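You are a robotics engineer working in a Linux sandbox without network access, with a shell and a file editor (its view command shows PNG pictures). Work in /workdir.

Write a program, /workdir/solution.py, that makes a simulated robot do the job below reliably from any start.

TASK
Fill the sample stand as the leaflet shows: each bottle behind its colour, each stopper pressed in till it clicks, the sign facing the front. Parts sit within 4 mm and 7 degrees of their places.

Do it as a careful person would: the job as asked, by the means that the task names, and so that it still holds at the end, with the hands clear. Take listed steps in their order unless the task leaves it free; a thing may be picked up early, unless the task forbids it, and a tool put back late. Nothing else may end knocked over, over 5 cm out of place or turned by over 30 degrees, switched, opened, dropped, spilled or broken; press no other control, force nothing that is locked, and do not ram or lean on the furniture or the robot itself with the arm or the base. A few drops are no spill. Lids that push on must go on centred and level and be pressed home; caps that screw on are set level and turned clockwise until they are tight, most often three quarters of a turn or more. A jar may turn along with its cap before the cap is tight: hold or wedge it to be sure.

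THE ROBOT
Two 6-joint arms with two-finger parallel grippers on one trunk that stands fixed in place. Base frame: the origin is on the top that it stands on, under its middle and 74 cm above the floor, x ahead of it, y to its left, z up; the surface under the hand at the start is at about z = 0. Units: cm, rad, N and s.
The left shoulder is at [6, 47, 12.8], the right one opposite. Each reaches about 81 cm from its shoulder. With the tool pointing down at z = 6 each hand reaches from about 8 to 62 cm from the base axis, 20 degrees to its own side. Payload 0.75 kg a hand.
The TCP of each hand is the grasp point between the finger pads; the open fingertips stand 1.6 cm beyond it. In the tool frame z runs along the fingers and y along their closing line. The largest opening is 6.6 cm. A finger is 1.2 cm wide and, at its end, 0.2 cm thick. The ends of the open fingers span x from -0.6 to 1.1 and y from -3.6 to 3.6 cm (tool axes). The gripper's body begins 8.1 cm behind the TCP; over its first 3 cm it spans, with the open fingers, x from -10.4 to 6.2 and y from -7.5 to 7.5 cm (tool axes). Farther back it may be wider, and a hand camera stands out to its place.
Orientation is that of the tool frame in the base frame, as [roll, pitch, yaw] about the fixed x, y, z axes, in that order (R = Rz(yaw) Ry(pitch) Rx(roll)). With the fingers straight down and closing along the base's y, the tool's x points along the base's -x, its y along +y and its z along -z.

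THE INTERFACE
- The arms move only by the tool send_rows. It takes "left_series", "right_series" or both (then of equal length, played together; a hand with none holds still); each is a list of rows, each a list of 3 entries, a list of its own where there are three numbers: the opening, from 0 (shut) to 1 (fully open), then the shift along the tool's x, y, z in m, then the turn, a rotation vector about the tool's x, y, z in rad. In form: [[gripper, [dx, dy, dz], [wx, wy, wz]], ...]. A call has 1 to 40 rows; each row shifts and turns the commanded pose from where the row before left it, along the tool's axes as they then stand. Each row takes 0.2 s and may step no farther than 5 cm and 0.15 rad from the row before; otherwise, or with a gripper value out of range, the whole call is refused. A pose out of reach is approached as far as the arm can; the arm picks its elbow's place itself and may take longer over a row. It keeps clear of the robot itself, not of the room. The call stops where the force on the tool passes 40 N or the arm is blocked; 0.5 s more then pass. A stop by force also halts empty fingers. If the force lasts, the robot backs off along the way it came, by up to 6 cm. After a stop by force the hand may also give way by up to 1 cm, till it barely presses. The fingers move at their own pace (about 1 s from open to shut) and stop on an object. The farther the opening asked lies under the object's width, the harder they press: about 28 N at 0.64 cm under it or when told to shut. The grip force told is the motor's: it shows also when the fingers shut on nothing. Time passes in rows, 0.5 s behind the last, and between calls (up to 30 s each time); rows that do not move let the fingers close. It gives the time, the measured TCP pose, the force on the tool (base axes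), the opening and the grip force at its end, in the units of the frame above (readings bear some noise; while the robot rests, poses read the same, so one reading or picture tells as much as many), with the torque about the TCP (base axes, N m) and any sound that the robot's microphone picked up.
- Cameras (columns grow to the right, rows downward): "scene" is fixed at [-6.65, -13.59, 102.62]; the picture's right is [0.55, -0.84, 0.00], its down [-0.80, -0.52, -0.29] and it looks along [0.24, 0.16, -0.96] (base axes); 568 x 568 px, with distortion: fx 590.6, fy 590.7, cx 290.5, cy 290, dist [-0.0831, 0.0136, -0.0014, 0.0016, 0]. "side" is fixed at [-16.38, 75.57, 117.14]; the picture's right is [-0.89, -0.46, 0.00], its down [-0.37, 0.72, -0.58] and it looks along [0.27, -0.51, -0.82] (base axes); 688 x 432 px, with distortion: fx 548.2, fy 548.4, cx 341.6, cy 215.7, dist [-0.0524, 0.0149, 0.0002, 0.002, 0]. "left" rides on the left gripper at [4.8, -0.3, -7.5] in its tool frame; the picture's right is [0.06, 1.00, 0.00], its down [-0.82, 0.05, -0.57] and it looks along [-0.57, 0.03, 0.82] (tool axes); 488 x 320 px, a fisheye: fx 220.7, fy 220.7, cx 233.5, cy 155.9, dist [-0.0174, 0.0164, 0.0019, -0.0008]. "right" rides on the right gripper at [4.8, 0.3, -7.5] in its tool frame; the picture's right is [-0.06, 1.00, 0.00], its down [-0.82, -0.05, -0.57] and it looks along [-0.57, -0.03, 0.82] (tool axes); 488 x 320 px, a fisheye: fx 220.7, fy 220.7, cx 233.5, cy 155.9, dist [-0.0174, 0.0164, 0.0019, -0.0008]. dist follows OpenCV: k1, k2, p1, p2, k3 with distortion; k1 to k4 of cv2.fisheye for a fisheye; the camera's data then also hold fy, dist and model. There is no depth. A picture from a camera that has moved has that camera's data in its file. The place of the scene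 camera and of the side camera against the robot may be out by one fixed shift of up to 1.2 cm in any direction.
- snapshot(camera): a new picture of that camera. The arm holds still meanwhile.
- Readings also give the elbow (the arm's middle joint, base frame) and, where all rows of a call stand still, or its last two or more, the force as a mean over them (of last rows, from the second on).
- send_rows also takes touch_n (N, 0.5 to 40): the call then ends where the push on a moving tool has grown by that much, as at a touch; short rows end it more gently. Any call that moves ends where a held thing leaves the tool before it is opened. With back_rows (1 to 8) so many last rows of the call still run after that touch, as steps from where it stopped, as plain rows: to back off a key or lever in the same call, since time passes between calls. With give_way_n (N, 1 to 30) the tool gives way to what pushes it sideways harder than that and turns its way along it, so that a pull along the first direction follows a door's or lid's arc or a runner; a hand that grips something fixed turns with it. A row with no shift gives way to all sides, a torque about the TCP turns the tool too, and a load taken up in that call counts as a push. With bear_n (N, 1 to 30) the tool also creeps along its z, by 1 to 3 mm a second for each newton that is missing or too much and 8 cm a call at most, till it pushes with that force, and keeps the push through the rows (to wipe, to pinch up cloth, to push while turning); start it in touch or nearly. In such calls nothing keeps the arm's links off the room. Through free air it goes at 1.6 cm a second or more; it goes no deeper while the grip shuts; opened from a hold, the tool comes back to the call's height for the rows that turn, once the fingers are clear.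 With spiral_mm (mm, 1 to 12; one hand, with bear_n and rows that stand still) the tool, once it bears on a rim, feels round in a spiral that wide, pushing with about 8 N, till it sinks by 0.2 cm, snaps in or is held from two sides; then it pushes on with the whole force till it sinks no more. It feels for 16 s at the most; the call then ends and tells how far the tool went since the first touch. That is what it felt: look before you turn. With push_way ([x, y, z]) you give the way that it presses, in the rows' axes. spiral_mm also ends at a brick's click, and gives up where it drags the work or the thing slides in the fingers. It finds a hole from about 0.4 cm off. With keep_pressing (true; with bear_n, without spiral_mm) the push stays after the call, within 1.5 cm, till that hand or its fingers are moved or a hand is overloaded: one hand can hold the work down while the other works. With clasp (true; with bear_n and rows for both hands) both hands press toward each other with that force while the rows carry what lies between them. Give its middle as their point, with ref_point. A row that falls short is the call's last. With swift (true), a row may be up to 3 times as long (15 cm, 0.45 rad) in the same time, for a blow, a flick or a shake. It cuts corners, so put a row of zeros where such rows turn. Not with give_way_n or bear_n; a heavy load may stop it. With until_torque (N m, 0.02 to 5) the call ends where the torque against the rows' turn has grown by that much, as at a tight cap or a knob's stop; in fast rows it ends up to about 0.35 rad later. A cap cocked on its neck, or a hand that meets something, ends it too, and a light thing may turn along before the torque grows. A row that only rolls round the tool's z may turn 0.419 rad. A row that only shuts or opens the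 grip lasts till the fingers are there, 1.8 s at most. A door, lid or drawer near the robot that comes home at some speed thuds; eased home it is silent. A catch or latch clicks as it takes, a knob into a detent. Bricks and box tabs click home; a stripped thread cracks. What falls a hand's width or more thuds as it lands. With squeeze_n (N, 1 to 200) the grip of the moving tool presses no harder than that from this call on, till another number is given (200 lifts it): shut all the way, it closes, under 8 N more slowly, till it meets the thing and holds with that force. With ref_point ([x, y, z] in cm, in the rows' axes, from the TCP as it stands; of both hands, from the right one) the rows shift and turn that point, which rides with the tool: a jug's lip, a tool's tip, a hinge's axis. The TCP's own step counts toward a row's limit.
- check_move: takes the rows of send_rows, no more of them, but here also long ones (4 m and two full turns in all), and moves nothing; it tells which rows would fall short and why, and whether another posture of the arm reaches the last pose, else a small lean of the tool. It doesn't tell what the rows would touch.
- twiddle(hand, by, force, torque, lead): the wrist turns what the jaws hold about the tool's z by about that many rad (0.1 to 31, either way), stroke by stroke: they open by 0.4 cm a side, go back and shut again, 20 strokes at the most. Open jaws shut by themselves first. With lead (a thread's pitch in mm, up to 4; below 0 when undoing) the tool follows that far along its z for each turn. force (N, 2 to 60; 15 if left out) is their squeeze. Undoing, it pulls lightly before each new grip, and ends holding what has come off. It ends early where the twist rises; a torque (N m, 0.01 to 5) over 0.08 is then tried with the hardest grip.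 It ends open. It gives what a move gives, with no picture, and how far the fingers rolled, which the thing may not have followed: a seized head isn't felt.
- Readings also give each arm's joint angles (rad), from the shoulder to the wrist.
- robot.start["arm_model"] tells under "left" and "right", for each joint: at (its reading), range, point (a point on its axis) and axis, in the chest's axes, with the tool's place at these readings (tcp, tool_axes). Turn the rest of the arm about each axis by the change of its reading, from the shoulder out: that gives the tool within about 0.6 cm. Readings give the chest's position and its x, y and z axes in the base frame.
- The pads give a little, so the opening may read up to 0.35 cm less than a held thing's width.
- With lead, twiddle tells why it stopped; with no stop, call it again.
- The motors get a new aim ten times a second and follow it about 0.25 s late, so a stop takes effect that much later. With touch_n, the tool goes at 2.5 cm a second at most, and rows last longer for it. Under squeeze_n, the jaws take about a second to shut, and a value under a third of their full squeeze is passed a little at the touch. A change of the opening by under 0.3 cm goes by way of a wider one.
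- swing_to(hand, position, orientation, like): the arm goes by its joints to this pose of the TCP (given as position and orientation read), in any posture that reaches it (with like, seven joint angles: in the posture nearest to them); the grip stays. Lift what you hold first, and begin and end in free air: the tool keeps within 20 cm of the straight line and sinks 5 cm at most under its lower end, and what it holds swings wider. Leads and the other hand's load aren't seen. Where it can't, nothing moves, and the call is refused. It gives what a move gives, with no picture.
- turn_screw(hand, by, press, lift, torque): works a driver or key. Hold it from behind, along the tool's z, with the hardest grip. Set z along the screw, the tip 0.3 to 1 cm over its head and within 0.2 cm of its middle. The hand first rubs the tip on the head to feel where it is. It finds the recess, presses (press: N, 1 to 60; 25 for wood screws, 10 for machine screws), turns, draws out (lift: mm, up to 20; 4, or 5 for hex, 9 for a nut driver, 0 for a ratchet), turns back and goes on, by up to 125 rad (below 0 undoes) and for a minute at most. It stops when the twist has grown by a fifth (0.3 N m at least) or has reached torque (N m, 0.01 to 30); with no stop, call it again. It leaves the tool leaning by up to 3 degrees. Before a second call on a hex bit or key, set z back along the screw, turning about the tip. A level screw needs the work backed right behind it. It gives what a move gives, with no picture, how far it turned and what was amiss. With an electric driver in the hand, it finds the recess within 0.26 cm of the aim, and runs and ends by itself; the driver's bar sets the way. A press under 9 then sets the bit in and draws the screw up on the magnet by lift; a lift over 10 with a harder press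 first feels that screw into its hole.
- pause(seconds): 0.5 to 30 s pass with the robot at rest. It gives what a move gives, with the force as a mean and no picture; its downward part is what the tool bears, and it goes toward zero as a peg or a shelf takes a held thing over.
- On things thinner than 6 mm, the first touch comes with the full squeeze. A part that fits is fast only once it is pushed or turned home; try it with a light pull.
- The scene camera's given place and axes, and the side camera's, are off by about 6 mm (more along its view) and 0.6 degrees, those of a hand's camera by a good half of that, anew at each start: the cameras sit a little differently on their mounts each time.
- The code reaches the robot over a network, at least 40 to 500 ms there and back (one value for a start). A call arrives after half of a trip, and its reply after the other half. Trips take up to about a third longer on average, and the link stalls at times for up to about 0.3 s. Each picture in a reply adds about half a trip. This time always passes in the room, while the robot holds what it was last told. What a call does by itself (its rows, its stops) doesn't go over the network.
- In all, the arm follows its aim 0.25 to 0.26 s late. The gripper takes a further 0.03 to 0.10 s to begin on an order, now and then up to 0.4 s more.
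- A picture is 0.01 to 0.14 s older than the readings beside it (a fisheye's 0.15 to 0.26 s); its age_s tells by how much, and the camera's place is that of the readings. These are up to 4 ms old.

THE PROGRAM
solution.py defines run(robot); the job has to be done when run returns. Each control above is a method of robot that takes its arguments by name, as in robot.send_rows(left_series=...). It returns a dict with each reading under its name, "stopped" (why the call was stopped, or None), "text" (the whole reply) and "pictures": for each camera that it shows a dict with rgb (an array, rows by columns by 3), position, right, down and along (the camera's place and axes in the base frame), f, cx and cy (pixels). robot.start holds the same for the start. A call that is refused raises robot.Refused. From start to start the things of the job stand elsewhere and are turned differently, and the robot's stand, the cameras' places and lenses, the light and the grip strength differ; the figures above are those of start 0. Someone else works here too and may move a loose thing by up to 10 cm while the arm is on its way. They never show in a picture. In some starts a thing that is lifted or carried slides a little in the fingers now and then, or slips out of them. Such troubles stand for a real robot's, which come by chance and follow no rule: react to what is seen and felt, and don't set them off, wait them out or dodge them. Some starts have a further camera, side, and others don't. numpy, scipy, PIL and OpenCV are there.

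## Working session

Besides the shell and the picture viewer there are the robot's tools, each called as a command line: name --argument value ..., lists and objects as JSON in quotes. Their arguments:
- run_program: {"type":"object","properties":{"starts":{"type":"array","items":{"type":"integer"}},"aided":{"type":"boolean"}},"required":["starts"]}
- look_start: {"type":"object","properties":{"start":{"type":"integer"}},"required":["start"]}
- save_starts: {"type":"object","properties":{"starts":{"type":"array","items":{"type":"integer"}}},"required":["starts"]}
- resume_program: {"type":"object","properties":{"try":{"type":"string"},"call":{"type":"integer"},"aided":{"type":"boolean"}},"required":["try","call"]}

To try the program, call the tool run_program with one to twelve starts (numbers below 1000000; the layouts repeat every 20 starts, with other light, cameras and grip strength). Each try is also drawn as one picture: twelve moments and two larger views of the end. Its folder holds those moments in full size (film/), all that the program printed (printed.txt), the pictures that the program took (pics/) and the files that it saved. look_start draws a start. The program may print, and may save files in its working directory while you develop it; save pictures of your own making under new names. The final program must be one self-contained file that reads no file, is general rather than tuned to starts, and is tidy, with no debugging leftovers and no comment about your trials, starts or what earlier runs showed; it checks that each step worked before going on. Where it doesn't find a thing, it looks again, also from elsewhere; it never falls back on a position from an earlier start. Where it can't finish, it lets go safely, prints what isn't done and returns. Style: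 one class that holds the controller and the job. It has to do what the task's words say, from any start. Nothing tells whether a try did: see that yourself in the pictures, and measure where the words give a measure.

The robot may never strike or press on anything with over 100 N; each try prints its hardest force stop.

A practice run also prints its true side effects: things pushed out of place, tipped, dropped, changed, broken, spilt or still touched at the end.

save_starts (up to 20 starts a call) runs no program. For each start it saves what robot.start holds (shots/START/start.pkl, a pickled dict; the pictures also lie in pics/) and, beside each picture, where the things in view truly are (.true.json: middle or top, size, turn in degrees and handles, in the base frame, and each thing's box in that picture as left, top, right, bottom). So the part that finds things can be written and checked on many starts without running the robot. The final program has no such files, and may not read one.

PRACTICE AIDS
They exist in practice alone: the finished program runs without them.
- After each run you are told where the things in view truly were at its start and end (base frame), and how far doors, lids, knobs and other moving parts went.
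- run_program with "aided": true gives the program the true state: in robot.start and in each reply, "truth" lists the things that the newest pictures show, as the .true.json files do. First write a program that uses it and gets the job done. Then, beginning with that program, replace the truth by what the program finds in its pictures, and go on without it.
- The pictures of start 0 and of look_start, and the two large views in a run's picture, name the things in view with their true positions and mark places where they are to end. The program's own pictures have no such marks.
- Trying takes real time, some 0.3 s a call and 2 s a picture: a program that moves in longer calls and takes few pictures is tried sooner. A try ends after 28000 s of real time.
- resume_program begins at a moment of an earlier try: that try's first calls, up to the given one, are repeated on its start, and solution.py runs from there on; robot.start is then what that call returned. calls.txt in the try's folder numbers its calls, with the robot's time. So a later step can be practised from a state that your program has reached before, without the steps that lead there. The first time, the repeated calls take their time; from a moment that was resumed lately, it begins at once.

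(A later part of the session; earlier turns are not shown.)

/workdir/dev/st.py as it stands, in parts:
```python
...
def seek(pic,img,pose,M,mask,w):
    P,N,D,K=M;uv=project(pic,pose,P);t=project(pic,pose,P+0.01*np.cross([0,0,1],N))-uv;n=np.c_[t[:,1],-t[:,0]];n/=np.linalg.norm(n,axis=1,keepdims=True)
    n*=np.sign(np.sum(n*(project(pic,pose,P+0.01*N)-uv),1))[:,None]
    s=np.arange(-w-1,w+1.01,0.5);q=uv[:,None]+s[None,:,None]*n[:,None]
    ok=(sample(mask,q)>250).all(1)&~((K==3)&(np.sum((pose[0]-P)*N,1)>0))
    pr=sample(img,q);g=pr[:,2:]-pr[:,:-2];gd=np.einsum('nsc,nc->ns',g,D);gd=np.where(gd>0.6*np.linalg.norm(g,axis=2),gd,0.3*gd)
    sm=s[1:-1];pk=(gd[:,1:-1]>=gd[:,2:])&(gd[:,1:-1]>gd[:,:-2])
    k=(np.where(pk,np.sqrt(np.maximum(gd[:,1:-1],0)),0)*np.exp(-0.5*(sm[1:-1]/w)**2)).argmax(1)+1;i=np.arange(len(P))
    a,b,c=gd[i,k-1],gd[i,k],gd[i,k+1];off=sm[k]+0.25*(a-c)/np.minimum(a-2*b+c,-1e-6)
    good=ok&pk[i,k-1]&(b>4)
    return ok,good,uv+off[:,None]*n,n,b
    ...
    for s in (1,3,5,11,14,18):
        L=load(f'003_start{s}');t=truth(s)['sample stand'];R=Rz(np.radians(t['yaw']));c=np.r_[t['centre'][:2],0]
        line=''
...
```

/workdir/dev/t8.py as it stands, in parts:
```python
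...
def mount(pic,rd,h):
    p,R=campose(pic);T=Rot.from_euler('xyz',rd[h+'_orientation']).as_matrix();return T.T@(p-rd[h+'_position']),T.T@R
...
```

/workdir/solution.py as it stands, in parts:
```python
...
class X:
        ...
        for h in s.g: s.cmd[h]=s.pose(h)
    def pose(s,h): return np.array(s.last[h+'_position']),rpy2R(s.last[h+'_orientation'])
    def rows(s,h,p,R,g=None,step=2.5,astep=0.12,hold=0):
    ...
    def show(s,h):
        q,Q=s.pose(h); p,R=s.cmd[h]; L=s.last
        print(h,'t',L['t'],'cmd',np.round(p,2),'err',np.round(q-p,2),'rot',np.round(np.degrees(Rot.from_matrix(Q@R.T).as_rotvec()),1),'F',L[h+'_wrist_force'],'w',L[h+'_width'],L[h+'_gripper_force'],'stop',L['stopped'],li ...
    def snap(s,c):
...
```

```bash
cd /workdir
mkdir -p src; cat > src/a_geom.py <<'EOF'
"""Fill the sample stand: six bottles, six stoppers and the sign, in the leaflet's order.

Lengths are in cm and angles in rad; poses are 4 x 4 matrices in the base frame.
The arms read some degrees off, so one Kalman filter learns their joint offsets and
the camera mounts together with the places of the fixtures, from every hand picture.
"""
import cv2
import numpy as np
from scipy.spatial.transform import Rotation

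HANDS = ('left', 'right')
SIDE = {'left': 1, 'right': -1}
X, Y, Z = np.eye(3)
inv = np.linalg.inv
norm = np.linalg.norm


# ------------------------------------------------------------------ poses

def turn(vector):
    return cv2.Rodrigues(np.asarray(vector, float))[0]


def frame(place=(0, 0, 0), axes=np.eye(3)):
    pose = np.eye(4)
    pose[:3, :3], pose[:3, 3] = axes, place
    return pose


def twist(x):
    return frame(x[:3], turn(x[3:]))


def untwist(pose):
    return np.r_[pose[:3, 3], Rotation.from_matrix(pose[:3, :3]).as_rotvec()]


def flat(x, y, yaw=0.0, z=0.0):
    return frame((x, y, z), turn(yaw * Z))


def raised(pose, height):
    return frame(height * Z) @ pose


def apply(pose, points):
    return np.asarray(points) @ pose[:3, :3].T + pose[:3, 3]


def unit(vectors):
    return vectors / (norm(vectors, axis=-1, keepdims=True) + 1e-12)


def wrap(angle):
    return (angle + np.pi) % (2 * np.pi) - np.pi


def tool(place, yaw, lean=0.0):
    """Fingers down, the camera looking toward yaw, the fingertips leaning that way."""
    return frame(place, turn(yaw * Z) @ turn(-lean * Y) @ np.diag([-1.0, 1, -1]))


def yaw_of(pose):
    return np.arctan2(-pose[0, 1], pose[1, 1])


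def tilt_of(pose):
    return np.arccos(np.clip(pose[2, 2], -1, 1))


def ring(count):
    angle = np.arange(count) * 2 * np.pi / count
    return np.c_[np.cos(angle), np.sin(angle), np.zeros(count)]


def grid(*axes):
    return np.stack(np.meshgrid(*axes, indexing='ij'), -1).reshape(-1, len(axes)).astype(float)


# ------------------------------------------------------------------ arm and hand

UPPER_ARM, FOREARM, HAND_LENGTH = np.array([5.955, 0, 30.0]), 30.0, 19.97
JOINT_MIN = np.array([-2.6, -1.7, 0.42, -2.9, 0.2, -2.9])
JOINT_MAX = np.array([2.6, 1.17, 3.0, 2.9, 2.1, 2.9])
FULL_OPENING = 6.6
PAD_X = 0.27                # middle of the finger pads along the tool's x


def forward(hand, q):
    """Tool pose, elbow and wrist for six joint angles, measured from the shoulder."""
    sign = -SIDE[hand]
    axes = turn(sign * q[0] * Z) @ turn(q[1] * Y)
    elbow = axes @ UPPER_ARM
    axes = axes @ turn(q[2] * Y)
    wrist = elbow + FOREARM * axes[:, 2]
    axes = axes @ turn(sign * q[3] * Z) @ turn(q[4] * Y) @ turn(sign * q[5] * Z)
    return frame(wrist + HAND_LENGTH * axes[:, 2], axes), elbow, wrist


def backward(hand, pose):
    """Elbow-up joint angles for a tool pose measured from the shoulder."""
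    sign = -SIDE[hand]
    wrist = pose[:3, 3] - HAND_LENGTH * pose[:3, 2]
    upper, crank = norm(UPPER_ARM), np.arctan2(UPPER_ARM[0], UPPER_ARM[2])
    cosine = (wrist @ wrist - upper ** 2 - FOREARM ** 2) / (2 * upper * FOREARM)
    bend = np.arccos(np.clip(cosine, -1, 1))
    waist = np.arctan2(wrist[1], wrist[0])
    lift = (np.arctan2(norm(wrist[:2]), wrist[2]) - crank
            - np.arctan2(FOREARM * np.sin(bend), upper + FOREARM * np.cos(bend)))
    rest = (turn(waist * Z) @ turn((lift + bend + crank) * Y)).T @ pose[:3, :3]
    return np.array([sign * waist, lift, bend + crank, sign * np.arctan2(rest[1, 2], rest[0, 2]),
                     np.arccos(np.clip(rest[2, 2], -1, 1)), sign * np.arctan2(rest[2, 1], -rest[2, 0])])


def hand_points(opening):
    """Points over the fingers and the gripper's body, in the tool frame."""
    points = []
    for z, low, high, inner, outer in ((1.6, -0.2, 0.8, 0, 0.25), (0.6, -0.5, 1.1, 0.1, 0.7),
                                       (-0.5, -0.9, 1.3, 0.2, 1.2), (-1.6, -1.3, 1.5, 0.3, 1.7),
                                       (-2.8, -1.7, 1.9, 0.4, 2.9), (-4.3, -2.2, 2.1, 0.6, 4.0),
                                       (-6.2, -2.8, 2.3, 0.8, 4.2)):
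        across = opening / 2 + np.linspace(inner, outer, 3)
        points.append(grid(np.linspace(low, high, 3), np.r_[across, -across], [z]))
    points.append(grid(np.linspace(-4, 6.2, 6), np.linspace(-7.5, 7.5, 8), [-8.1, -12]))
    points.append(grid([-11.3, -9, -6.5], [-3, 0, 3], [-8.1, -11, -14]))
    points.append(grid([4.8, 6.2], [-1.5, 1.5], [-7]))
    return np.vstack(points)


def arc(start, end, pivot):
    """Poses from start to end that swing round the pivot and never turn the wrist through its stop."""
    def polar(pose):
        offset = pose[:2, 3] - pivot[:2]
        bearing = np.arctan2(offset[1], offset[0])
        return np.array([bearing, norm(offset), pose[2, 3], wrap(yaw_of(pose) - bearing)])

    a, b = polar(start), polar(end)
    lean = [turn(-yaw_of(pose) * Z) @ pose[:3, :3] for pose in (start, end)]
    change = Rotation.from_matrix(lean[0].T @ lean[1]).as_rotvec()
    d = b - a
    length = norm([d[0] * max(a[1], b[1]), d[1], d[2]])
    count = int(max(length / 3.0, (abs(d[0] + d[3]) + norm(change)) / 0.13)) + 1
    poses = []
    for share in np.arange(1, count + 1) / count:
        bearing, radius, z, yaw = a + share * d
        place = (pivot[0] + radius * np.cos(bearing), pivot[1] + radius * np.sin(bearing), z)
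        poses.append(frame(place, turn((bearing + yaw) * Z) @ lean[0] @ turn(share * change)))
    return poses


def line(start, end, step=2.0, angle=0.12):
    shift = end[:3, 3] - start[:3, 3]
    change = untwist(inv(start) @ end)[3:]
    count = int(max(norm(shift) / step, norm(change) / angle)) + 1
    return [frame(start[:3, 3] + share * shift, start[:3, :3] @ turn(share * change))
            for share in np.arange(1, count + 1) / count]


EOF
cat > src/b_cam.py <<'EOF'
# ------------------------------------------------------------------ pictures

COLOURS = {
    'table': (75, 125, 112), 'wood': (215, 170, 100), 'dark': (45, 38, 30),
    'red': (215, 70, 60), 'yellow': (240, 210, 55), 'orange': (240, 135, 50),
    'green': (80, 145, 85), 'brown': (135, 88, 68), 'black': (80, 80, 78),
    'paper': (225, 218, 195), 'wall': (170, 175, 110), 'purple': (85, 35, 55),
    'tray': (135, 108, 75), 'cork': (190, 122, 72)}
RGB = {name: np.array(colour, float) for name, colour in COLOURS.items()}
ORDER = ('red', 'yellow', 'orange', 'green', 'brown', 'black')


def camera_pose(picture):
    axes = np.c_[picture['right'], picture['down'], picture['along']]
    return frame(picture['position'], Rotation.from_matrix(axes).as_matrix())


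def project(view, points):
    """Pixels of points that are given in the camera's frame."""
    a, b, depth = np.moveaxis(points, -1, 0)
    k = view['dist']
    if view['model'] == 'fisheye':
        radius = np.hypot(a, b) + 1e-9
        angle = np.arctan2(radius, depth)
        t = np.minimum(angle, 1.5) ** 2
        scale = angle * (1 + t * (k[0] + t * (k[1] + t * (k[2] + t * k[3])))) / radius
        x, y = a * scale, b * scale
    else:
        a, b = a / np.maximum(depth, 1e-3), b / np.maximum(depth, 1e-3)
        t = np.minimum(a * a + b * b, 1.5)
        scale = 1 + t * (k[0] + t * (k[1] + t * k[4]))
        x = a * scale + 2 * k[2] * a * b + k[3] * (t + 2 * a * a)
        y = b * scale + k[2] * (t + 2 * b * b) + 2 * k[3] * a * b
    return np.stack([view['f'] * x + view['cx'], view['fy'] * y + view['cy']], -1)


def pixels(view, points):
    return project(view, apply(inv(view['pose']), points))


def sample(image, where):
    """Bilinear samples of an image at a rows x columns x 2 array of pixels."""
    where = where.astype(np.float32)
    return cv2.remap(image, where[..., 0], where[..., 1], cv2.INTER_LINEAR)


def cover(view, points, margin=3):
    """Mark the outline of a convex body as hidden."""
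    hull = cv2.convexHull(np.clip(pixels(view, points), -2000, 2000).round().astype(np.int32))
    cv2.fillPoly(view['free'], [hull], 0)
    cv2.polylines(view['free'], [hull], True, 0, 2 * margin)


def table_gain(rgb):
    """The gain per channel that gives the table top its usual colour, or None."""
    rgb = cv2.blur(rgb, (5, 5))[::2, ::2].reshape(-1, 3).astype(float)
    red, green, blue = rgb.T
    teal = (green > 1.25 * red) & (blue > 1.12 * red) & (blue > 0.68 * green) & (green > 45)
    return RGB['table'] / np.median(rgb[teal], axis=0) if teal.mean() > 0.02 else None


def tint(rgb, brightness=0.35):
    log = np.log(np.asarray(rgb, np.float32) + 12)
    return np.stack([log[..., 0] - log[..., 1], log[..., 2] - log[..., 1], brightness * log.mean(-1)], -1)


def likeness(view, name):
    """From 0 to 1, how much each pixel looks like the named colour."""
    if 'classes' not in view:
        seen = tint(view['image'])
        distance = np.stack([np.sum((seen - tint(c)) ** 2, -1) for c in RGB.values()], -1)
        like = np.exp(-(distance - distance.min(-1, keepdims=True)) / 0.04)
        view['classes'] = dict(zip(RGB, np.moveaxis(like, -1, 0)))
    return view['classes'][name]


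def search(view, marks, centre, reach, yaws, step=0.4):
    """Slide and turn coloured marks over the table; give the best (x, y, yaw) and its score.

    marks lists (points, colour, weight); a negative weight asks for any other colour."""
    count = int(reach / step)
    border = int(max(norm(points[:, :2], axis=1).max() for points, _, _ in marks) / step) + 2
    offsets = step * np.arange(-count - border, count + border + 1)
    size = 2 * count + 1
    planes, layers = {}, {}
    for points, colour, _ in marks:
        evidence = ((likeness(view, colour) - 0.4) * (view['free'] > 0)).astype(np.float32)
        for z in np.unique(points[:, 2]):
            if z not in planes:
                places = grid(centre[0] + offsets, centre[1] + offsets, [z])
                planes[z] = pixels(view, places).reshape(len(offsets), -1, 2)
            layers[colour, z] = sample(evidence, planes[z])
    best = (None, -np.inf)
    for yaw in yaws:
        total = np.zeros((size, size), np.float32)
        for points, colour, weight in marks:
            cells = border + np.round(apply(flat(0, 0, yaw), points)[:, :2] / step).astype(int)
            for (i, j), z in zip(cells, points[:, 2]):
                total += np.float32(weight / len(points)) * layers[colour, z][i:i + size, j:j + size]
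        i, j = np.unravel_index(total.argmax(), total.shape)
        if total[i, j] > best[1]:
            best = (np.array([centre[0] + (i - count) * step, centre[1] + (j - count) * step, yaw]), total[i, j])
    return best[0], best[1] / sum(0.6 * w if w > 0 else -0.4 * w for _, _, w in marks)


def edges(points, along, outward, inside, outside, weight=1.0):
    """Rows of place, direction, outward direction, colour step across the edge, and weight."""
    points = np.asarray(points, float)
    step = np.zeros(3) if inside is None else unit(np.subtract(outside, inside))
    parts = [np.broadcast_to(part, points.shape) for part in (points, along, outward, step)]
    return np.c_[np.hstack(parts), np.full(len(points), weight)]


def seek_edges(view, seen, model, width):
    """For each edge point in sight, the matching colour step within width pixels, if any."""
    place = project(view, apply(seen, model[:, :3]))
    along = project(view, apply(seen, model[:, :3] + 0.01 * model[:, 3:6])) - place
    outward = project(view, apply(seen, model[:, :3] + 0.01 * model[:, 6:9])) - place
    normal = unit(np.c_[along[:, 1], -along[:, 0]])
    normal *= np.where(np.sum(normal * outward, 1) < 0, -1, 1)[:, None]
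    steps = np.arange(-width - 1, width + 1.01, 0.5)
    track = place[:, None] + steps[None, :, None] * normal[:, None]
    free = sample(view['free'], track) > 250
    profile = sample(view['image'], track)
    slope = profile[:, 2:] - profile[:, :-2]
    size = norm(slope, axis=2)
    match = np.einsum('nsc,nc->ns', slope, model[:, 9:12])
    match = np.where(match > 0.6 * size, match, 0.3 * match)
    match = np.where(model[:, 9:12].any(1)[:, None], match, size)
    peak = (match[:, 1:-1] >= match[:, 2:]) & (match[:, 1:-1] > match[:, :-2]) & free[:, :-4] & free[:, 4:]
    rank = peak * np.sqrt(np.maximum(match[:, 1:-1], 0)) * np.exp(-0.5 * (steps[2:-2] / width) ** 2)
    rows, k = np.arange(len(model)), rank.argmax(1)
    a, b, c = match[rows, k], match[rows, k + 1], match[rows, k + 2]
    offset = steps[k + 2] + 0.25 * (a - c) / np.minimum(a - 2 * b + c, -1e-6)
    visible = free[:, len(steps) // 2]
    return visible, visible & peak[rows, k] & (b > 3), place + offset[:, None] * normal, normal


def fit_edges(view, seen, spread, outline, widths):
    """Refine an object's pose in the camera's frame, given with its covariance in its own frame.

    outline(eye) gives the edges that show from the eye. Returns the pose, its covariance
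    and how many edge points were in sight and how many of them fit."""
    x, prior = np.zeros(6), inv(spread)
    fit = {'seen': seen, 'spread': spread, 'visible': 0, 'good': 0, 'share': 0.0}
    for width in widths:
        pose = seen @ twist(x)
        model = outline(inv(pose)[:3, 3])
        visible, found, target, normal = seek_edges(view, pose, model, width)
        if found.sum() < 8:
            return fit
        points, target, normal = model[found, :3], target[found], normal[found]
        for _ in range(4):
            pose = seen @ twist(x)
            local = apply(pose, points)
            place = project(view, local)
            miss = np.sum((place - target) * normal, 1)
            slope = np.stack([np.sum((project(view, local + 1e-3 * d) - place) * normal, 1)
                              for d in seen[:3, :3].T], 1) * 1e3
            jacobian = np.c_[slope, np.cross(points @ turn(x[3:]).T, slope)]
            weight = model[found, 12] / (1 + (miss / (0.22 * width)) ** 2) / (0.25 * width ** 2)
            information = jacobian.T @ (jacobian * weight[:, None]) + prior
            x = x - np.linalg.solve(information, jacobian.T @ (weight * miss) + prior @ x)
    good = int(np.sum(abs(miss) < 0.45 * widths[-1]))
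    return {'seen': seen @ twist(x), 'spread': inv(information), 'visible': int(visible.sum()),
            'good': good, 'share': good / visible.sum()}


EOF
cat > src/c_models.py <<'EOF'
# ------------------------------------------------------------------ shapes of the things

# The stand's x runs from red to black; its front, with the colours, is toward -y.
STAND_HALF, STAND_TOP = (16.38, 5.12), 4.0
HOLES = np.c_[5.2 * (np.arange(6) - 2.5), np.full(6, -0.6), np.zeros(6)]
HOLE_RADIUS, PATCH_Y, PATCH_HALF = 1.91, -3.85, (2.0, 0.85)
SLOT_Y, SLOT_HALF = 3.61, (10.06, 0.435)
FINGER_LINES = np.array([[(0.628, 0, 1.481), (-0.112, 0, 1.488)],
                         [(-0.112, 0, 1.488), (-2.704, 0.726, -5.7)],
                         [(0.858, 0.121, 1.6), (1.697, 1.973, -2.6)]])


def rectangle(x, y, z, half, spacing):
    """Points round a level rectangle, with their outward directions."""
    points, outward = [], []
    for axis, other in ((0, 1), (1, 0)):
        count = int(2 * half[other] / spacing) + 1
        for side in (-1, 1):
            for share in (np.arange(count) + 0.5) / count * 2 - 1:
                out = side * np.eye(3)[axis]
                points.append((x, y, z) + half[axis] * out + share * (half[other] - 0.15) * np.eye(3)[other])
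                outward.append(out)
    return np.array(points), np.array(outward)


def level_edges(points, outward, inside, outside, weight=1.0):
    return edges(points, np.cross(Z, outward), outward, inside, outside, weight)


def far_side(model, eye):
    """The edges of a top face behind which the side face is hidden."""
    return model[np.sum((eye - model[:, :3]) * model[:, 6:9], 1) < 0]


STAND_PRINT = np.vstack(
    [level_edges(hole + STAND_TOP * Z + HOLE_RADIUS * ring(20), ring(20), RGB['dark'], RGB['wood'], 0.3)
     for hole in HOLES]
    + [level_edges(*rectangle(hole[0], PATCH_Y, STAND_TOP, PATCH_HALF, 0.5), RGB[colour], RGB['wood'])
       for hole, colour in zip(HOLES, ORDER)]
    + [level_edges(*rectangle(0, SLOT_Y, STAND_TOP, SLOT_HALF, 0.7), RGB['dark'], RGB['wood'])])
STAND_RIM = level_edges(*rectangle(0, 0, STAND_TOP, STAND_HALF, 0.8), RGB['wood'], RGB['table'], 0.6)
STAND_MARKS = (
    [(grid(hole[0] + np.array([-1.2, 0, 1.2]), PATCH_Y + np.array([-0.3, 0.3]), [STAND_TOP]), colour, 0.5)
     for hole, colour in zip(HOLES, ORDER)]
    + [(np.vstack([grid(np.linspace(-15.6, 15.6, 13), [2.2], [STAND_TOP]),
                   grid(np.linspace(-15.6, 15.6, 7), [-2.2, -0.6], [STAND_TOP]),
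                   grid([-15, -12.5, 12.5, 15], [4.2], [STAND_TOP])]), 'wood', 3),
       (np.vstack([HOLES + STAND_TOP * Z, grid(np.linspace(-9, 9, 7), [SLOT_Y], [STAND_TOP])]), 'wood', -1),
       (rectangle(0, 0, 2.0, (19, 7.7), 3)[0], 'wood', -1.5)])


def stand_outline(eye):
    return np.vstack([STAND_PRINT, far_side(STAND_RIM, eye)])


def finger_lines(opening, side):
    return (FINGER_LINES + opening / 2 * Y) * (1, side, 1)


def finger_outline(opening):
    parts = []
    for side in (-1, 1):
        shares = (np.linspace(0.2, 0.8, 6), np.linspace(0.05, 0.9, 22), np.linspace(0.06, 0.8, 18))
        for (a, b), share, outward in zip(finger_lines(opening, side), shares, (-side * Y, -side * Y, X)):
            parts.append(edges(a + share[:, None] * (b - a), b - a, outward, (0, 0, 0), (1, 1.2, 1)))
    return np.vstack(parts)


def cylinder(radius, low, high):
    return np.vstack([radius * ring(12) + z * Z for z in (low, high)])


EOF
cat > src/d_ctl.py <<'EOF'
# ------------------------------------------------------------------ the controller

# Filter state of an arm: joint offsets, shift of its base, sag of shoulder and elbow, camera mount.
ARM_SIGMA = np.array([0.008] * 3 + [0.045] * 3 + [0.8] * 3 + [0.004] * 2 + [0.3] * 3 + [0.004] * 3)
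ARM = {'left': slice(0, 17), 'right': slice(17, 34)}
FIXTURE = {'stand': slice(34, 37), 'tray': slice(37, 40), 'holder': slice(40, 43)}
PICTURE_NOISE = np.diag([0.05] * 3 + [0.001] * 3) ** 2


class SampleStandJob:

    def __init__(self, robot):
        self.robot = robot
        self.reply = robot.start
        self.state = np.zeros(43)
        self.spread = np.diag(np.r_[ARM_SIGMA, ARM_SIGMA, [1e-3] * 9] ** 2)
        self.shoulder, self.mount, self.command = {}, {}, {}
        for hand in HANDS:
            self.shoulder[hand] = np.add(robot.start['chest position'], robot.start['arm_model'][hand]['point'][1])
            self.mount[hand] = inv(self.reading(hand)) @ camera_pose(robot.start['pictures'][hand])
            self.command[hand] = self.reading(hand)
        self.opening = {hand: FULL_OPENING for hand in HANDS}
        self.bias = {hand: np.array([0.0, 0.25, -0.4]) for hand in HANDS}
        self.gain = {}

    # -------------------------------------------------------------- where the hands are

    def reading(self, hand):
        axes = Rotation.from_euler('xyz', self.reply[hand + '_orientation']).as_matrix()
        return frame(self.reply[hand + '_position'], axes)

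    def width(self, hand):
        return self.reply[hand + '_width']

    def joint_error(self, hand, q, state):
        arm = state[ARM[hand]]
        forearm = np.sin(q[1] + q[2])
        return arm[:6] + np.array([0, arm[9] * (np.sin(q[1] + 0.2) + forearm), arm[10] * forearm, 0, 0, 0])

    def corrected(self, hand, q, read, state):
        """The true tool pose that belongs to a read pose at the read joint angles q."""
        true = forward(hand, q + self.joint_error(hand, q, state))[0]
        base = frame(self.shoulder[hand] + state[ARM[hand]][6:9])
        return base @ true @ inv(forward(hand, q)[0]) @ frame(-self.shoulder[hand]) @ read

    def pose(self, hand):
        q = np.delete(self.reply[hand + '_joint angles'], 2)
        return self.corrected(hand, q, self.reading(hand), self.state)

    def joints_for(self, hand, pose):
        q = backward(hand, frame(-self.shoulder[hand] - self.state[ARM[hand]][6:9]) @ pose)
        return q - self.joint_error(hand, q, self.state)

    def reading_for(self, hand, pose):
        return frame(self.shoulder[hand]) @ forward(hand, self.joints_for(hand, pose))[0]

    def bearing(self, hand, place):
        offset = place[:2] - self.shoulder[hand][:2]
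        return np.arctan2(offset[1], offset[0])

    # -------------------------------------------------------------- pictures and the filter

    def fixture(self, name, state=None):
        return flat(*(self.state if state is None else state)[FIXTURE[name]])

    def eye(self, view, state):
        """The camera's true pose in the tool frame."""
        return self.mount[view['camera']] @ twist(state[ARM[view['camera']]][11:17])

    def view_pose(self, view, state):
        return self.corrected(view['camera'], view['q'], view['read'], state) @ self.eye(view, state)

    def look(self, camera):
        view = dict(self.robot.snapshot(camera=camera)['pictures'][camera], camera=camera)
        gain = table_gain(view['rgb'])
        if gain is not None:
            self.gain[camera] = gain
        balanced = (view['rgb'] * self.gain.get(camera, 1.0)).astype(np.float32)
        view['image'] = cv2.GaussianBlur(balanced, (0, 0), 0.7)
        view['lens'] = np.zeros(balanced.shape[:2], np.uint8)
        view['lens'][2:-2, 2:-2] = 255
        view['pose'] = camera_pose(view)
        if camera in HANDS:
            rows, columns = np.indices(view['lens'].shape)
            view['lens'][np.hypot(columns - view['cx'], rows - view['cy']) > 1.08 * view['f']] = 0
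            view.update(q=np.delete(self.reply[camera + '_joint angles'], 2), read=self.reading(camera),
                        opening=self.width(camera))
            view['pose'] = self.view_pose(view, self.state)
        self.uncover(view)
        return view

    def uncover(self, view):
        """Count all of the picture as in sight again, but for the hand's own fingers."""
        view['free'] = view['lens'].copy()
        if view['camera'] not in HANDS:
            return
        for side in (-1, 1):
            lines = apply(inv(self.eye(view, self.state)), finger_lines(view['opening'], side))
            (tip, corner), (_, root), (_, knuckle) = project(view, lines)
            outside = view['cx'] + side * 300
            outline = [tip, corner, root, (root[0], 400), (outside, 400), (outside, knuckle[1] - 18),
                       knuckle + (side * 15, -6), knuckle]
            outline = np.round(outline).astype(np.int32)
            cv2.fillPoly(view['free'], [outline], 0)
            cv2.polylines(view['free'], [outline], True, 0, 7)

    def observe(self, view, relative, outline, widths, least):
        """Fit a model whose pose in the camera's frame is relative(state); learn from a good fit."""
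        seen = relative(self.state)
        slope = np.zeros((6, len(self.state)))
        for i in np.r_[ARM[view['camera']], 34:43]:
            nudged = self.state.copy()
            nudged[i] += 1e-4
            slope[:, i] = untwist(inv(seen) @ relative(nudged)) * 1e4
        spread = slope @ self.spread @ slope.T + PICTURE_NOISE
        fit = fit_edges(view, seen, spread, outline, widths)
        if fit['good'] < least or fit['share'] < 0.6:
            return False
        gain = self.spread @ slope.T @ inv(spread)
        self.state = self.state + gain @ untwist(inv(seen) @ fit['seen'])
        self.spread = self.spread - gain @ (spread - fit['spread']) @ gain.T
        view['pose'] = self.view_pose(view, self.state)
        return True

    def observe_fixture(self, view, name, outline, least=50):
        def relative(state):
            return inv(self.view_pose(view, state)) @ self.fixture(name, state)
        return self.observe(view, relative, outline, (8, 6, 4, 3, 2, 2), least)

    def observe_fingers(self, view):
        bare = dict(view, free=view['lens'])
        outline = finger_outline(view['opening'])
        return self.observe(bare, lambda state: inv(self.eye(view, state)), lambda eye: outline,
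                            (24, 24, 16, 12, 8, 5, 3, 2, 2), 50)

    def set_fixture(self, name, place, sigma):
        part = FIXTURE[name]
        self.state[part] = place
        self.spread[part, :] = self.spread[:, part] = 0
        self.spread[part, part] = np.diag(np.square(sigma))

    # -------------------------------------------------------------- moving

    def send(self, hand, targets, hold=0, **options):
        """Command the read poses in turn, one row each; False where a call stopped early."""
        grip = float(np.clip(self.opening[hand] / FULL_OPENING, 0, 1))
        rows = []
        for target in targets:
            for pose in line(self.command[hand], target, 4.8, 0.145):
                step = untwist(inv(self.command[hand]) @ pose)
                rows.append([grip, (step[:3] / 100).tolist(), step[3:].tolist()])
                self.command[hand] = pose
        rows += [[grip, [0, 0, 0], [0, 0, 0]]] * hold
        for first in range(0, len(rows), 40):
            self.reply = self.robot.send_rows(**{hand + '_series': rows[first:first + 40]}, **options)
            astray = norm(self.reading(hand)[:3, 3] - self.command[hand][:3, 3]) > 3
            if self.reply['stopped'] or (astray and first + 40 >= len(rows)):
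                self.command[hand] = self.reading(hand)
                return False
        return True

    def follow(self, hand, poses, **options):
        return self.send(hand, [self.reading_for(hand, pose) for pose in poses], **options)

    def grip(self, hand, opening, **options):
        self.opening[hand] = opening
        self.send(hand, [], hold=2, **options)

    def settle(self, hand, goal, tolerance=0.08, rise=2.0, tries=4):
        """Come down on the goal always the same way, so that the joints' friction can be allowed for."""
        target = self.reading_for(hand, goal)
        axes = turn(self.bearing(hand, goal[:3, 3]) * Z)
        twisted = np.eye(3)
        for _ in range(tries):
            aim = frame(target[:3, 3] - axes @ self.bias[hand], twisted @ target[:3, :3])
            above = raised(aim, rise)
            aside = frame(0.9 * axes[:, 1]) @ raised(above, 0.4)
            if not self.send(hand, [aside, aside, above] + line(above, aim, 0.7), hold=1):
                return False
            miss = self.reading(hand)[:3, 3] - target[:3, 3]
            askew = untwist(self.reading(hand) @ inv(target))[3:]
            self.bias[hand] = np.clip(self.bias[hand] + 0.9 * axes.T @ miss, -1.5, 1.5)
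            twisted = turn(-askew) @ twisted
            if norm(miss[:2]) < tolerance and abs(miss[2]) < 0.4 and norm(askew) < 0.03:
                break
        return True

    def slide(self, hand, shift, step=0.5, **options):
        """Shift the commanded pose, and with it the friction's offset, along a straight line."""
        return self.send(hand, line(self.command[hand], frame(shift) @ self.command[hand], step), **options)

EOF
cat > dev/rec.py <<'EOF'

import pickle, traceback
class Recorder:
    def __init__(s,robot):
        s._r=robot; s.start=robot.start; s.Refused=robot.Refused; s.log=[('start',{},robot.start)]; s.out=open('out.txt','w')
    def __getattr__(s,name):
        def call(**k):
            r=getattr(s._r,name)(**k); s.log.append((name,k,r))
            if name!='snapshot':
                ex=[l for l in r['text'].split('\n') if not l.startswith(('left_','right_','chest','t:','left joints','right joints'))]
                if ex: print(f'   [{len(s.log)-1}]',' | '.join(ex)[:330],file=s.out)
            return r
        return call
    def say(s,*a): print(f'[{len(s.log)-1}]',*[np.round(x,2).tolist() if isinstance(x,(np.ndarray,float,np.floating)) else x for x in a],file=s.out,flush=True)
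    def close(s,extra=None):
        s.out.close(); pickle.dump((s.log,extra),open('log.pkl','wb'))
EOF
cat > dev/e4.py <<'EOF'
def run(robot):
    r=Recorder(robot); j=SampleStandJob(r); views=[]
    try: exp(r,j,views)
    except Exception: r.say(traceback.format_exc())
    r.close((views,j.state))
def exp(r,j,views):
    T={t['name']:t for t in r.start['truth']}; rad=np.radians
    corks=[np.array(t['centre']) for t in r.start['truth'] if 'cork' in t['name']]
    def tr(name):
        return [(t['centre'],t['tilt']) for t in j.robot.snapshot(camera='scene')['truth'] if name in t['name']]
    def go(h,P): j.follow(h,arc(j.pose(h),P,j.shoulder[h]),hold=1)
    def look(h,tag,stand=False):
        v=j.look(h)
        if stand: r.say('stand',tag,j.observe_fixture(v,'stand',stand_outline),j.state[34:37])
        views.append(dict(tag=tag,n=len(r.log)-1,h=h,pose=v['pose'],tool=j.pose(h),opening=v['opening'],q=v['q'],read=v['read'])); return v
    def rep(h,tag): r.say(tag,j.pose(h)[:3,3],'w',j.width(h),'F',j.reply[h+'_wrist_force'])
    def park(h): go(h,tool([23,64*SIDE[h],28],0.8*SIDE[h]))
    st=T['sample stand']; j.set_fixture('stand',[*st['centre'][:2],rad(st['yaw'])],[.03,.03,.005])
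    for h in HANDS:
        P=j.pose(h); go(h,tool([P[0,3]-3,P[1,3],27],0)); park(h); r.say('fingers',j.observe_fingers(j.look(h)))
    for h in HANDS:
        c=np.array(st['centre']); b=j.bearing(h,c)
        for k,(dy,lean,z,back) in enumerate([(0,0,24,5),(.9,0,20,4),(-.9,0,20,4),(0,.45,17,6)]):
            go(h,tool([c[0]-back*np.cos(b+dy),c[1]-back*np.sin(b+dy),z],b+dy,lean))
            if k==0:
                v=j.look(h); p,s=search(v,STAND_MARKS,c,6,j.state[36]+np.arange(-3,4)*.05); r.say('coarse',p,s)
                keep=j.state[34:37].copy(); A=j.fixture('stand')@inv(flat(*p)); v0=inv(v['pose'])@flat(*p)
                f=fit_edges(v,v0,np.diag([1,1,1,.07,.07,.07])**2,stand_outline,(10,8,6,4,3,2,2))
                rel=lambda s:inv(j.view_pose(v,s))@j.fixture('stand',s)
                for it in range(3):
                    S=np.array([untwist(inv(rel(j.state))@rel(j.state+1e-4*d))*1e4 for d in np.eye(43)]).T
                    j.state=j.state+j.spread@S.T@inv(S@j.spread@S.T+PICTURE_NOISE)@untwist(inv(rel(j.state))@f['seen'])
            look(h,'cal',True)
        r.say(h,np.degrees(j.state[ARM[h]][:6]),j.state[ARM[h]][6:])
        if h=='left': park(h)
    h='right'; c=np.mean(corks,0)
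    for dx,dy,z,yaw,lean in [(-2,0,17,0,0),(-2,0,11,0,0),(0,-3,12,1.57,0),(-3,-13,9,1.3,.5),(0,-13,18,1.3,.5),(0,0,22,0,0),(8,0,20,0,0),(14,-6,20,1.57,0),(14,-16,19,1.57,0),(14,-22,12,1.57,.4),(14,-22,22,1.57,0)]:
        go(h,tool([c[0]+dx,c[1]+dy,z],yaw,lean)); look(h,'tray')
    # bottle
    h='left'; b=np.array(T['turmeric bottle']['centre']); yaw=j.bearing(h,b)
    G=lambda p,z,yaw,lean=0: tool([p[0],p[1],z],yaw,lean)@frame(-PAD_X*X)
    go(h,G(b,24,yaw)); look(h,'bot'); j.grip(h,5.2)
    for z in (17,12): j.settle(h,G(b,z,yaw)); look(h,'bot'); rep(h,'hover')
    j.slide(h,(5.8-j.pose(h)[2,3])*Z); look(h,'bot'); rep(h,'at')
    j.grip(h,0); rep(h,'closed'); look(h,'held'); j.slide(h,11*Z,1.5); look(h,'held'); rep(h,'lifted'); r.say(tr('turmeric'))
    go(h,G([26,6],19,-1.2)); go('right',tool([24,-12,24],1.3,0.3)); go('right',tool([24,-6,15],1.4,0.95)); look('right','side'); look(h,'held')
    go('right',tool([24,-12,24],1.3,0.3)); go('right',tool([24,-35,26],0))
    hole=apply(j.fixture('stand'),HOLES[2]); yaw=j.state[36]-np.pi
    go(h,G(hole,17,yaw)); j.settle(h,G(hole,11.2,yaw)); look(h,'over',True); rep(h,'over'); r.say(hole,tr('turmeric'))
    j.slide(h,-7*Z,0.3,touch_n=4); rep(h,'touch'); look(h,'in'); r.say(tr('turmeric'))
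    j.grip(h,4.6); look(h,'in'); j.slide(h,12*Z,1.0); look(h,'in',True); r.say(tr('turmeric'))
    go(h,tool([24,30,26],-0.7))
    # cork
    h='right'; b=corks[0]; yaw=1.57
    go(h,G(b,18,yaw)); j.grip(h,4.4); j.settle(h,G(b,7.5,yaw)); look(h,'cork'); rep(h,'hover')
    j.slide(h,(3.8-j.pose(h)[2,3])*Z); look(h,'cork'); rep(h,'at'); j.grip(h,0); rep(h,'closed'); look(h,'cheld'); j.slide(h,12*Z,1.5); look(h,'cheld'); rep(h,'lifted'); r.say(tr('cork'))
    go(h,G([24,-8],19,1.2)); go('left',tool([24,14,24],-1.3,0.3)); go('left',tool([23,3,19],-1.45,1.05)); look('left','side'); look(h,'cheld')
    go('left',tool([24,14,24],-1.3,0.3)); park('left')
    hole=apply(j.fixture('stand'),HOLES[2]); yaw=j.bearing(h,hole)
    go(h,G(hole,18,yaw,0)); look(h,'cover',True); hole=apply(j.fixture('stand'),HOLES[2]); j.settle(h,G(hole,13.5,yaw)); look(h,'cover',True); rep(h,'over'); r.say(hole,tr('cork'))
    j.slide(h,-5*Z,0.2,touch_n=4); rep(h,'touch'); look(h,'cin'); r.say(tr('cork'),tr('turmeric'))
    for F in (6,10,15,20,26):
        j.send(h,[],hold=8,bear_n=F); rep(h,f'bear{F}'); look(h,'cin'); r.say([c for c in tr('cork') if c[0][2]>4],tr('turmeric'))
    j.grip(h,4.4); j.command[h]=j.reading(h); j.slide(h,7*Z,1.0); look(h,'cdone'); r.say(tr('cork'),tr('turmeric'))
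EOF
cat src/a_geom.py src/b_cam.py src/c_models.py src/d_ctl.py dev/rec.py dev/e4.py > solution.py; python3 -c "import solution"
```

```text
(no output)
```

run_program --starts '[18]' --aided true

```text
start 18: the program ran to its end; ended at 260 s after 139 calls; force stops 0; side effects: none; picture: runs/005_start18/film.png
truly, at the start (base frame, cm): sample stand middle [26.0, 8.4, 2.0], turned 89.0 degrees; root bottle middle [41.9, 34.2, 4.1], turned 24.0 degrees; ginger bottle middle [25.1, 45.5, 4.1], turned -30.0 degrees; turmeric bottle middle [32.1, 29.1, 4.1], turned -36.0 degrees; galangal bottle middle [18.3, 36.3, 4.1], turned -5.0 degrees; cinnamon bottle middle [38.4, 24.7, 4.1], turned 41.0 degrees; clove bottle middle [34.8, 39.3, 4.1], turned 12.0 degrees; market sign middle [42.0, -27.0, 7.7], turned -90.0 degrees; cork stopper middle [25.2, -21.5, 2.0], turned -90.0 degrees; cork stopper middle [30.8, -21.5, 2.0], turned -90.0 degrees; cork stopper middle [25.2, -27.0, 2.0], turned -90.0 degrees; cork stopper middle [30.8, -27.0, 2.0], turned -90.0 degrees; cork stopper middle [25.2, -32.5, 2.0], turned -90.0 degrees; cork stopper middle [30.8, -32.5, 2.0], turned -90.0 degrees; stand leaflet middle [60.1, 8.6, 13.3], turned -85.0 degrees
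truly, at the end (base frame, cm): sample stand middle [26.0, 8.4, 2.0], turned 89.0 degrees; root bottle middle [41.9, 34.2, 4.1], turned 24.0 degrees; ginger bottle middle [25.1, 45.5, 4.1], turned -30.0 degrees; turmeric bottle middle [26.6, 5.9, 5.5], turned -95.0 degrees; galangal bottle middle [18.3, 36.3, 4.1], turned -5.0 degrees; cinnamon bottle middle [38.4, 24.7, 4.1], turned 41.0 degrees; clove bottle middle [34.8, 39.3, 4.1], turned 12.0 degrees; market sign middle [42.0, -27.0, 7.7], turned -90.0 degrees; cork stopper middle [5.5, -1.7, 1.3], turned 94.0 degrees; cork stopper middle [30.8, -21.5, 2.0], turned -90.0 degrees; cork stopper middle [25.2, -27.0, 2.0], turned -90.0 degrees; cork stopper middle [30.8, -27.0, 2.0], turned -90.0 degrees; cork stopper middle [25.2, -32.5, 2.0], turned -90.0 degrees; cork stopper middle [30.8, -32.5, 2.0], turned -90.0 degrees; stand leaflet middle [60.1, 8.6, 13.3], turned -85.0 degrees
```

```bash
cd /workdir; cat runs/005_start18/out.txt | cut -c1-360
```

```text
[3] fingers True
[6] fingers True
[8] coarse [26.0, 6.0, 1.6] 0.75
[9] stand cal True [26.0, 8.4, 1.55]
[11] stand cal True [26.0, 8.4, 1.55]
[13] stand cal True [26.0, 8.4, 1.56]
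[15] stand cal True [26.0, 8.4, 1.55]
[15] left [-0.05, 0.17, 0.05, -0.97, 3.1, -3.73] [0.73, -0.17, -0.09, 0.0, 0.0, 0.21, -0.12, 0.01, -0.0, 0.0, -0.0]
[18] coarse [26.0, 8.4, 1.5] 0.800000011920929
[19] stand cal True [26.0, 8.4, 1.55]
[21] stand cal True [26.0, 8.4, 1.55]
[23] stand cal True [26.0, 8.4, 1.55]
[25] stand cal True [26.0, 8.4, 1.55]
[25] right [0.32, 0.21, -0.65, -3.86, -0.55, -4.46] [-1.44, 0.14, -0.34, 0.01, -0.0, 0.35, -0.15, 0.1, -0.0, 0.0, 0.0]
[53] hover [32.25, 28.9, 17.11] w 5.2 F [0.8, 0.0, 1.6]
[55] hover [32.36, 28.93, 11.98] w 5.2 F [1.0, -0.5, 2.3]
[57] at [32.36, 28.88, 5.95] w 5.2 F [-0.6, -0.7, 1.9]
[58] closed [32.26, 28.95, 5.78] w 3.26 F [0.6, -0.2, 3.1]
[61] lifted [32.13, 29.07, 15.83] w 3.26 F [0.1, -0.7, -3.3]
[62] [([32.0, 29.2, 13.9], 1)]
[75] stand over True [26.0, 8.4, 1.56]
[75] over [26.57, 5.31, 11.48] w 3.26 F [0.3, -0.9, 0.6]
[76] [26.56, 5.79, 0.0] [([26.7, 5.8, 9.4], 0)]
   [77] stopped in row 16 (left hand): the force on the tool changed by as much as was asked; the commanded pose now lies on the row's line, as far along as the tool got
[77] touch [26.45, 5.45, 7.59] w 3.26 F [0.8, -0.3, 1.7]
[79] [([26.6, 5.9, 5.5], 0)]
[83] stand in True [26.0, 8.4, 1.56]
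[84] [([26.5, 5.9, 5.5], 0)]
[91] hover [25.23, -21.26, 7.41] w 4.39 F [0.8, 1.3, 1.5]
[93] at [25.27, -21.1, 3.83] w 4.39 F [-0.3, 1.3, 1.6]
[94] closed [24.9, -21.0, 3.69] w 2.5 F [-3.1, 0.7, 7.8]
[97] lifted [24.98, -21.72, 14.72] w 2.5 F [-0.1, 0.5, -3.1]
[98] [([25.4, -22.1, 13.1], 1), ([30.8, -21.5, 2.0], 0), ([25.2, -27.0, 2.0], 0), ([30.8, -27.0, 2.0], 0), ([25.2, -32.5, 2.0], 0), ([30.8, -32.5, 2.0], 0)]
[107] stand cover True [26.0, 8.4, 1.56]
   [108] right hand out of reach, approached as far as the arm can: row 1 (row 1: the arm is stretched; short by 1.3 cm and 0.0 rad)
[109] stand cover True [26.0, 8.4, 1.56]
[109] over [25.63, 4.71, 16.4] w 2.5 F [0.3, -1.8, 0.4]
[110] [26.56, 5.79, 0.0] [([25.7, 4.2, 14.8], 1), ([30.8, -21.5, 2.0], 0), ([25.2, -27.0, 2.0], 0), ([30.8, -27.0, 2.0], 0), ([25.2, -32.5, 2.0], 0), ([30.8, -32.5, 2.0], 0)]
   [111] stopped in row 5 (right hand): the force on the tool changed by as much as was asked; the commanded pose now lies on the row's line, as far along as the tool got
[111] touch [25.79, 5.04, 14.01] w 2.5 F [3.3, 9.4, 1.6]
[114] [([25.8, 4.5, 12.4], 0), ([30.8, -21.5, 2.0], 0), ([25.2, -27.0, 2.0], 0), ([30.8, -27.0, 2.0], 0), ([25.2, -32.5, 2.0], 0), ([30.8, -32.5, 2.0], 0)] [([26.5, 5.9, 5.5], 0)]
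[115] bear6 [25.74, 4.95, 12.46] w 2.5 F [4.2, 7.7, 6.7]
[118] [([25.8, 4.5, 10.9], 1)] [([26.5, 5.9, 5.5], 0)]
[119] bear10 [25.73, 5.0, 12.44] w 2.5 F [2.0, 5.4, 10.8]
[122] [([25.8, 4.6, 10.9], 2)] [([26.6, 5.9, 5.5], 0)]
[123] bear15 [25.7, 5.06, 12.44] w 2.5 F [1.6, 3.7, 15.7]
[126] [([25.8, 4.7, 10.8], 4)] [([26.6, 5.9, 5.5], 0)]
[127] bear20 [25.7, 5.24, 12.43] w 2.5 F [1.1, 2.2, 21.4]
[130] [([25.8, 4.9, 10.8], 5)] [([26.6, 5.9, 5.5], 0)]
[131] bear26 [25.79, 5.59, 11.67] w 2.54 F [1.8, 2.3, 25.9]
[134] [([25.9, 5.1, 10.8], 1)] [([26.6, 5.9, 5.5], 1)]
[139] [([5.5, -1.7, 1.3], 59), ([30.8, -21.5, 2.0], 0), ([25.2, -27.0, 2.0], 0), ([30.8, -27.0, 2.0], 0), ([25.2, -32.5, 2.0], 0), ([30.8, -32.5, 2.0], 0)] [([26.6, 5.9, 5.5], 0)]
```

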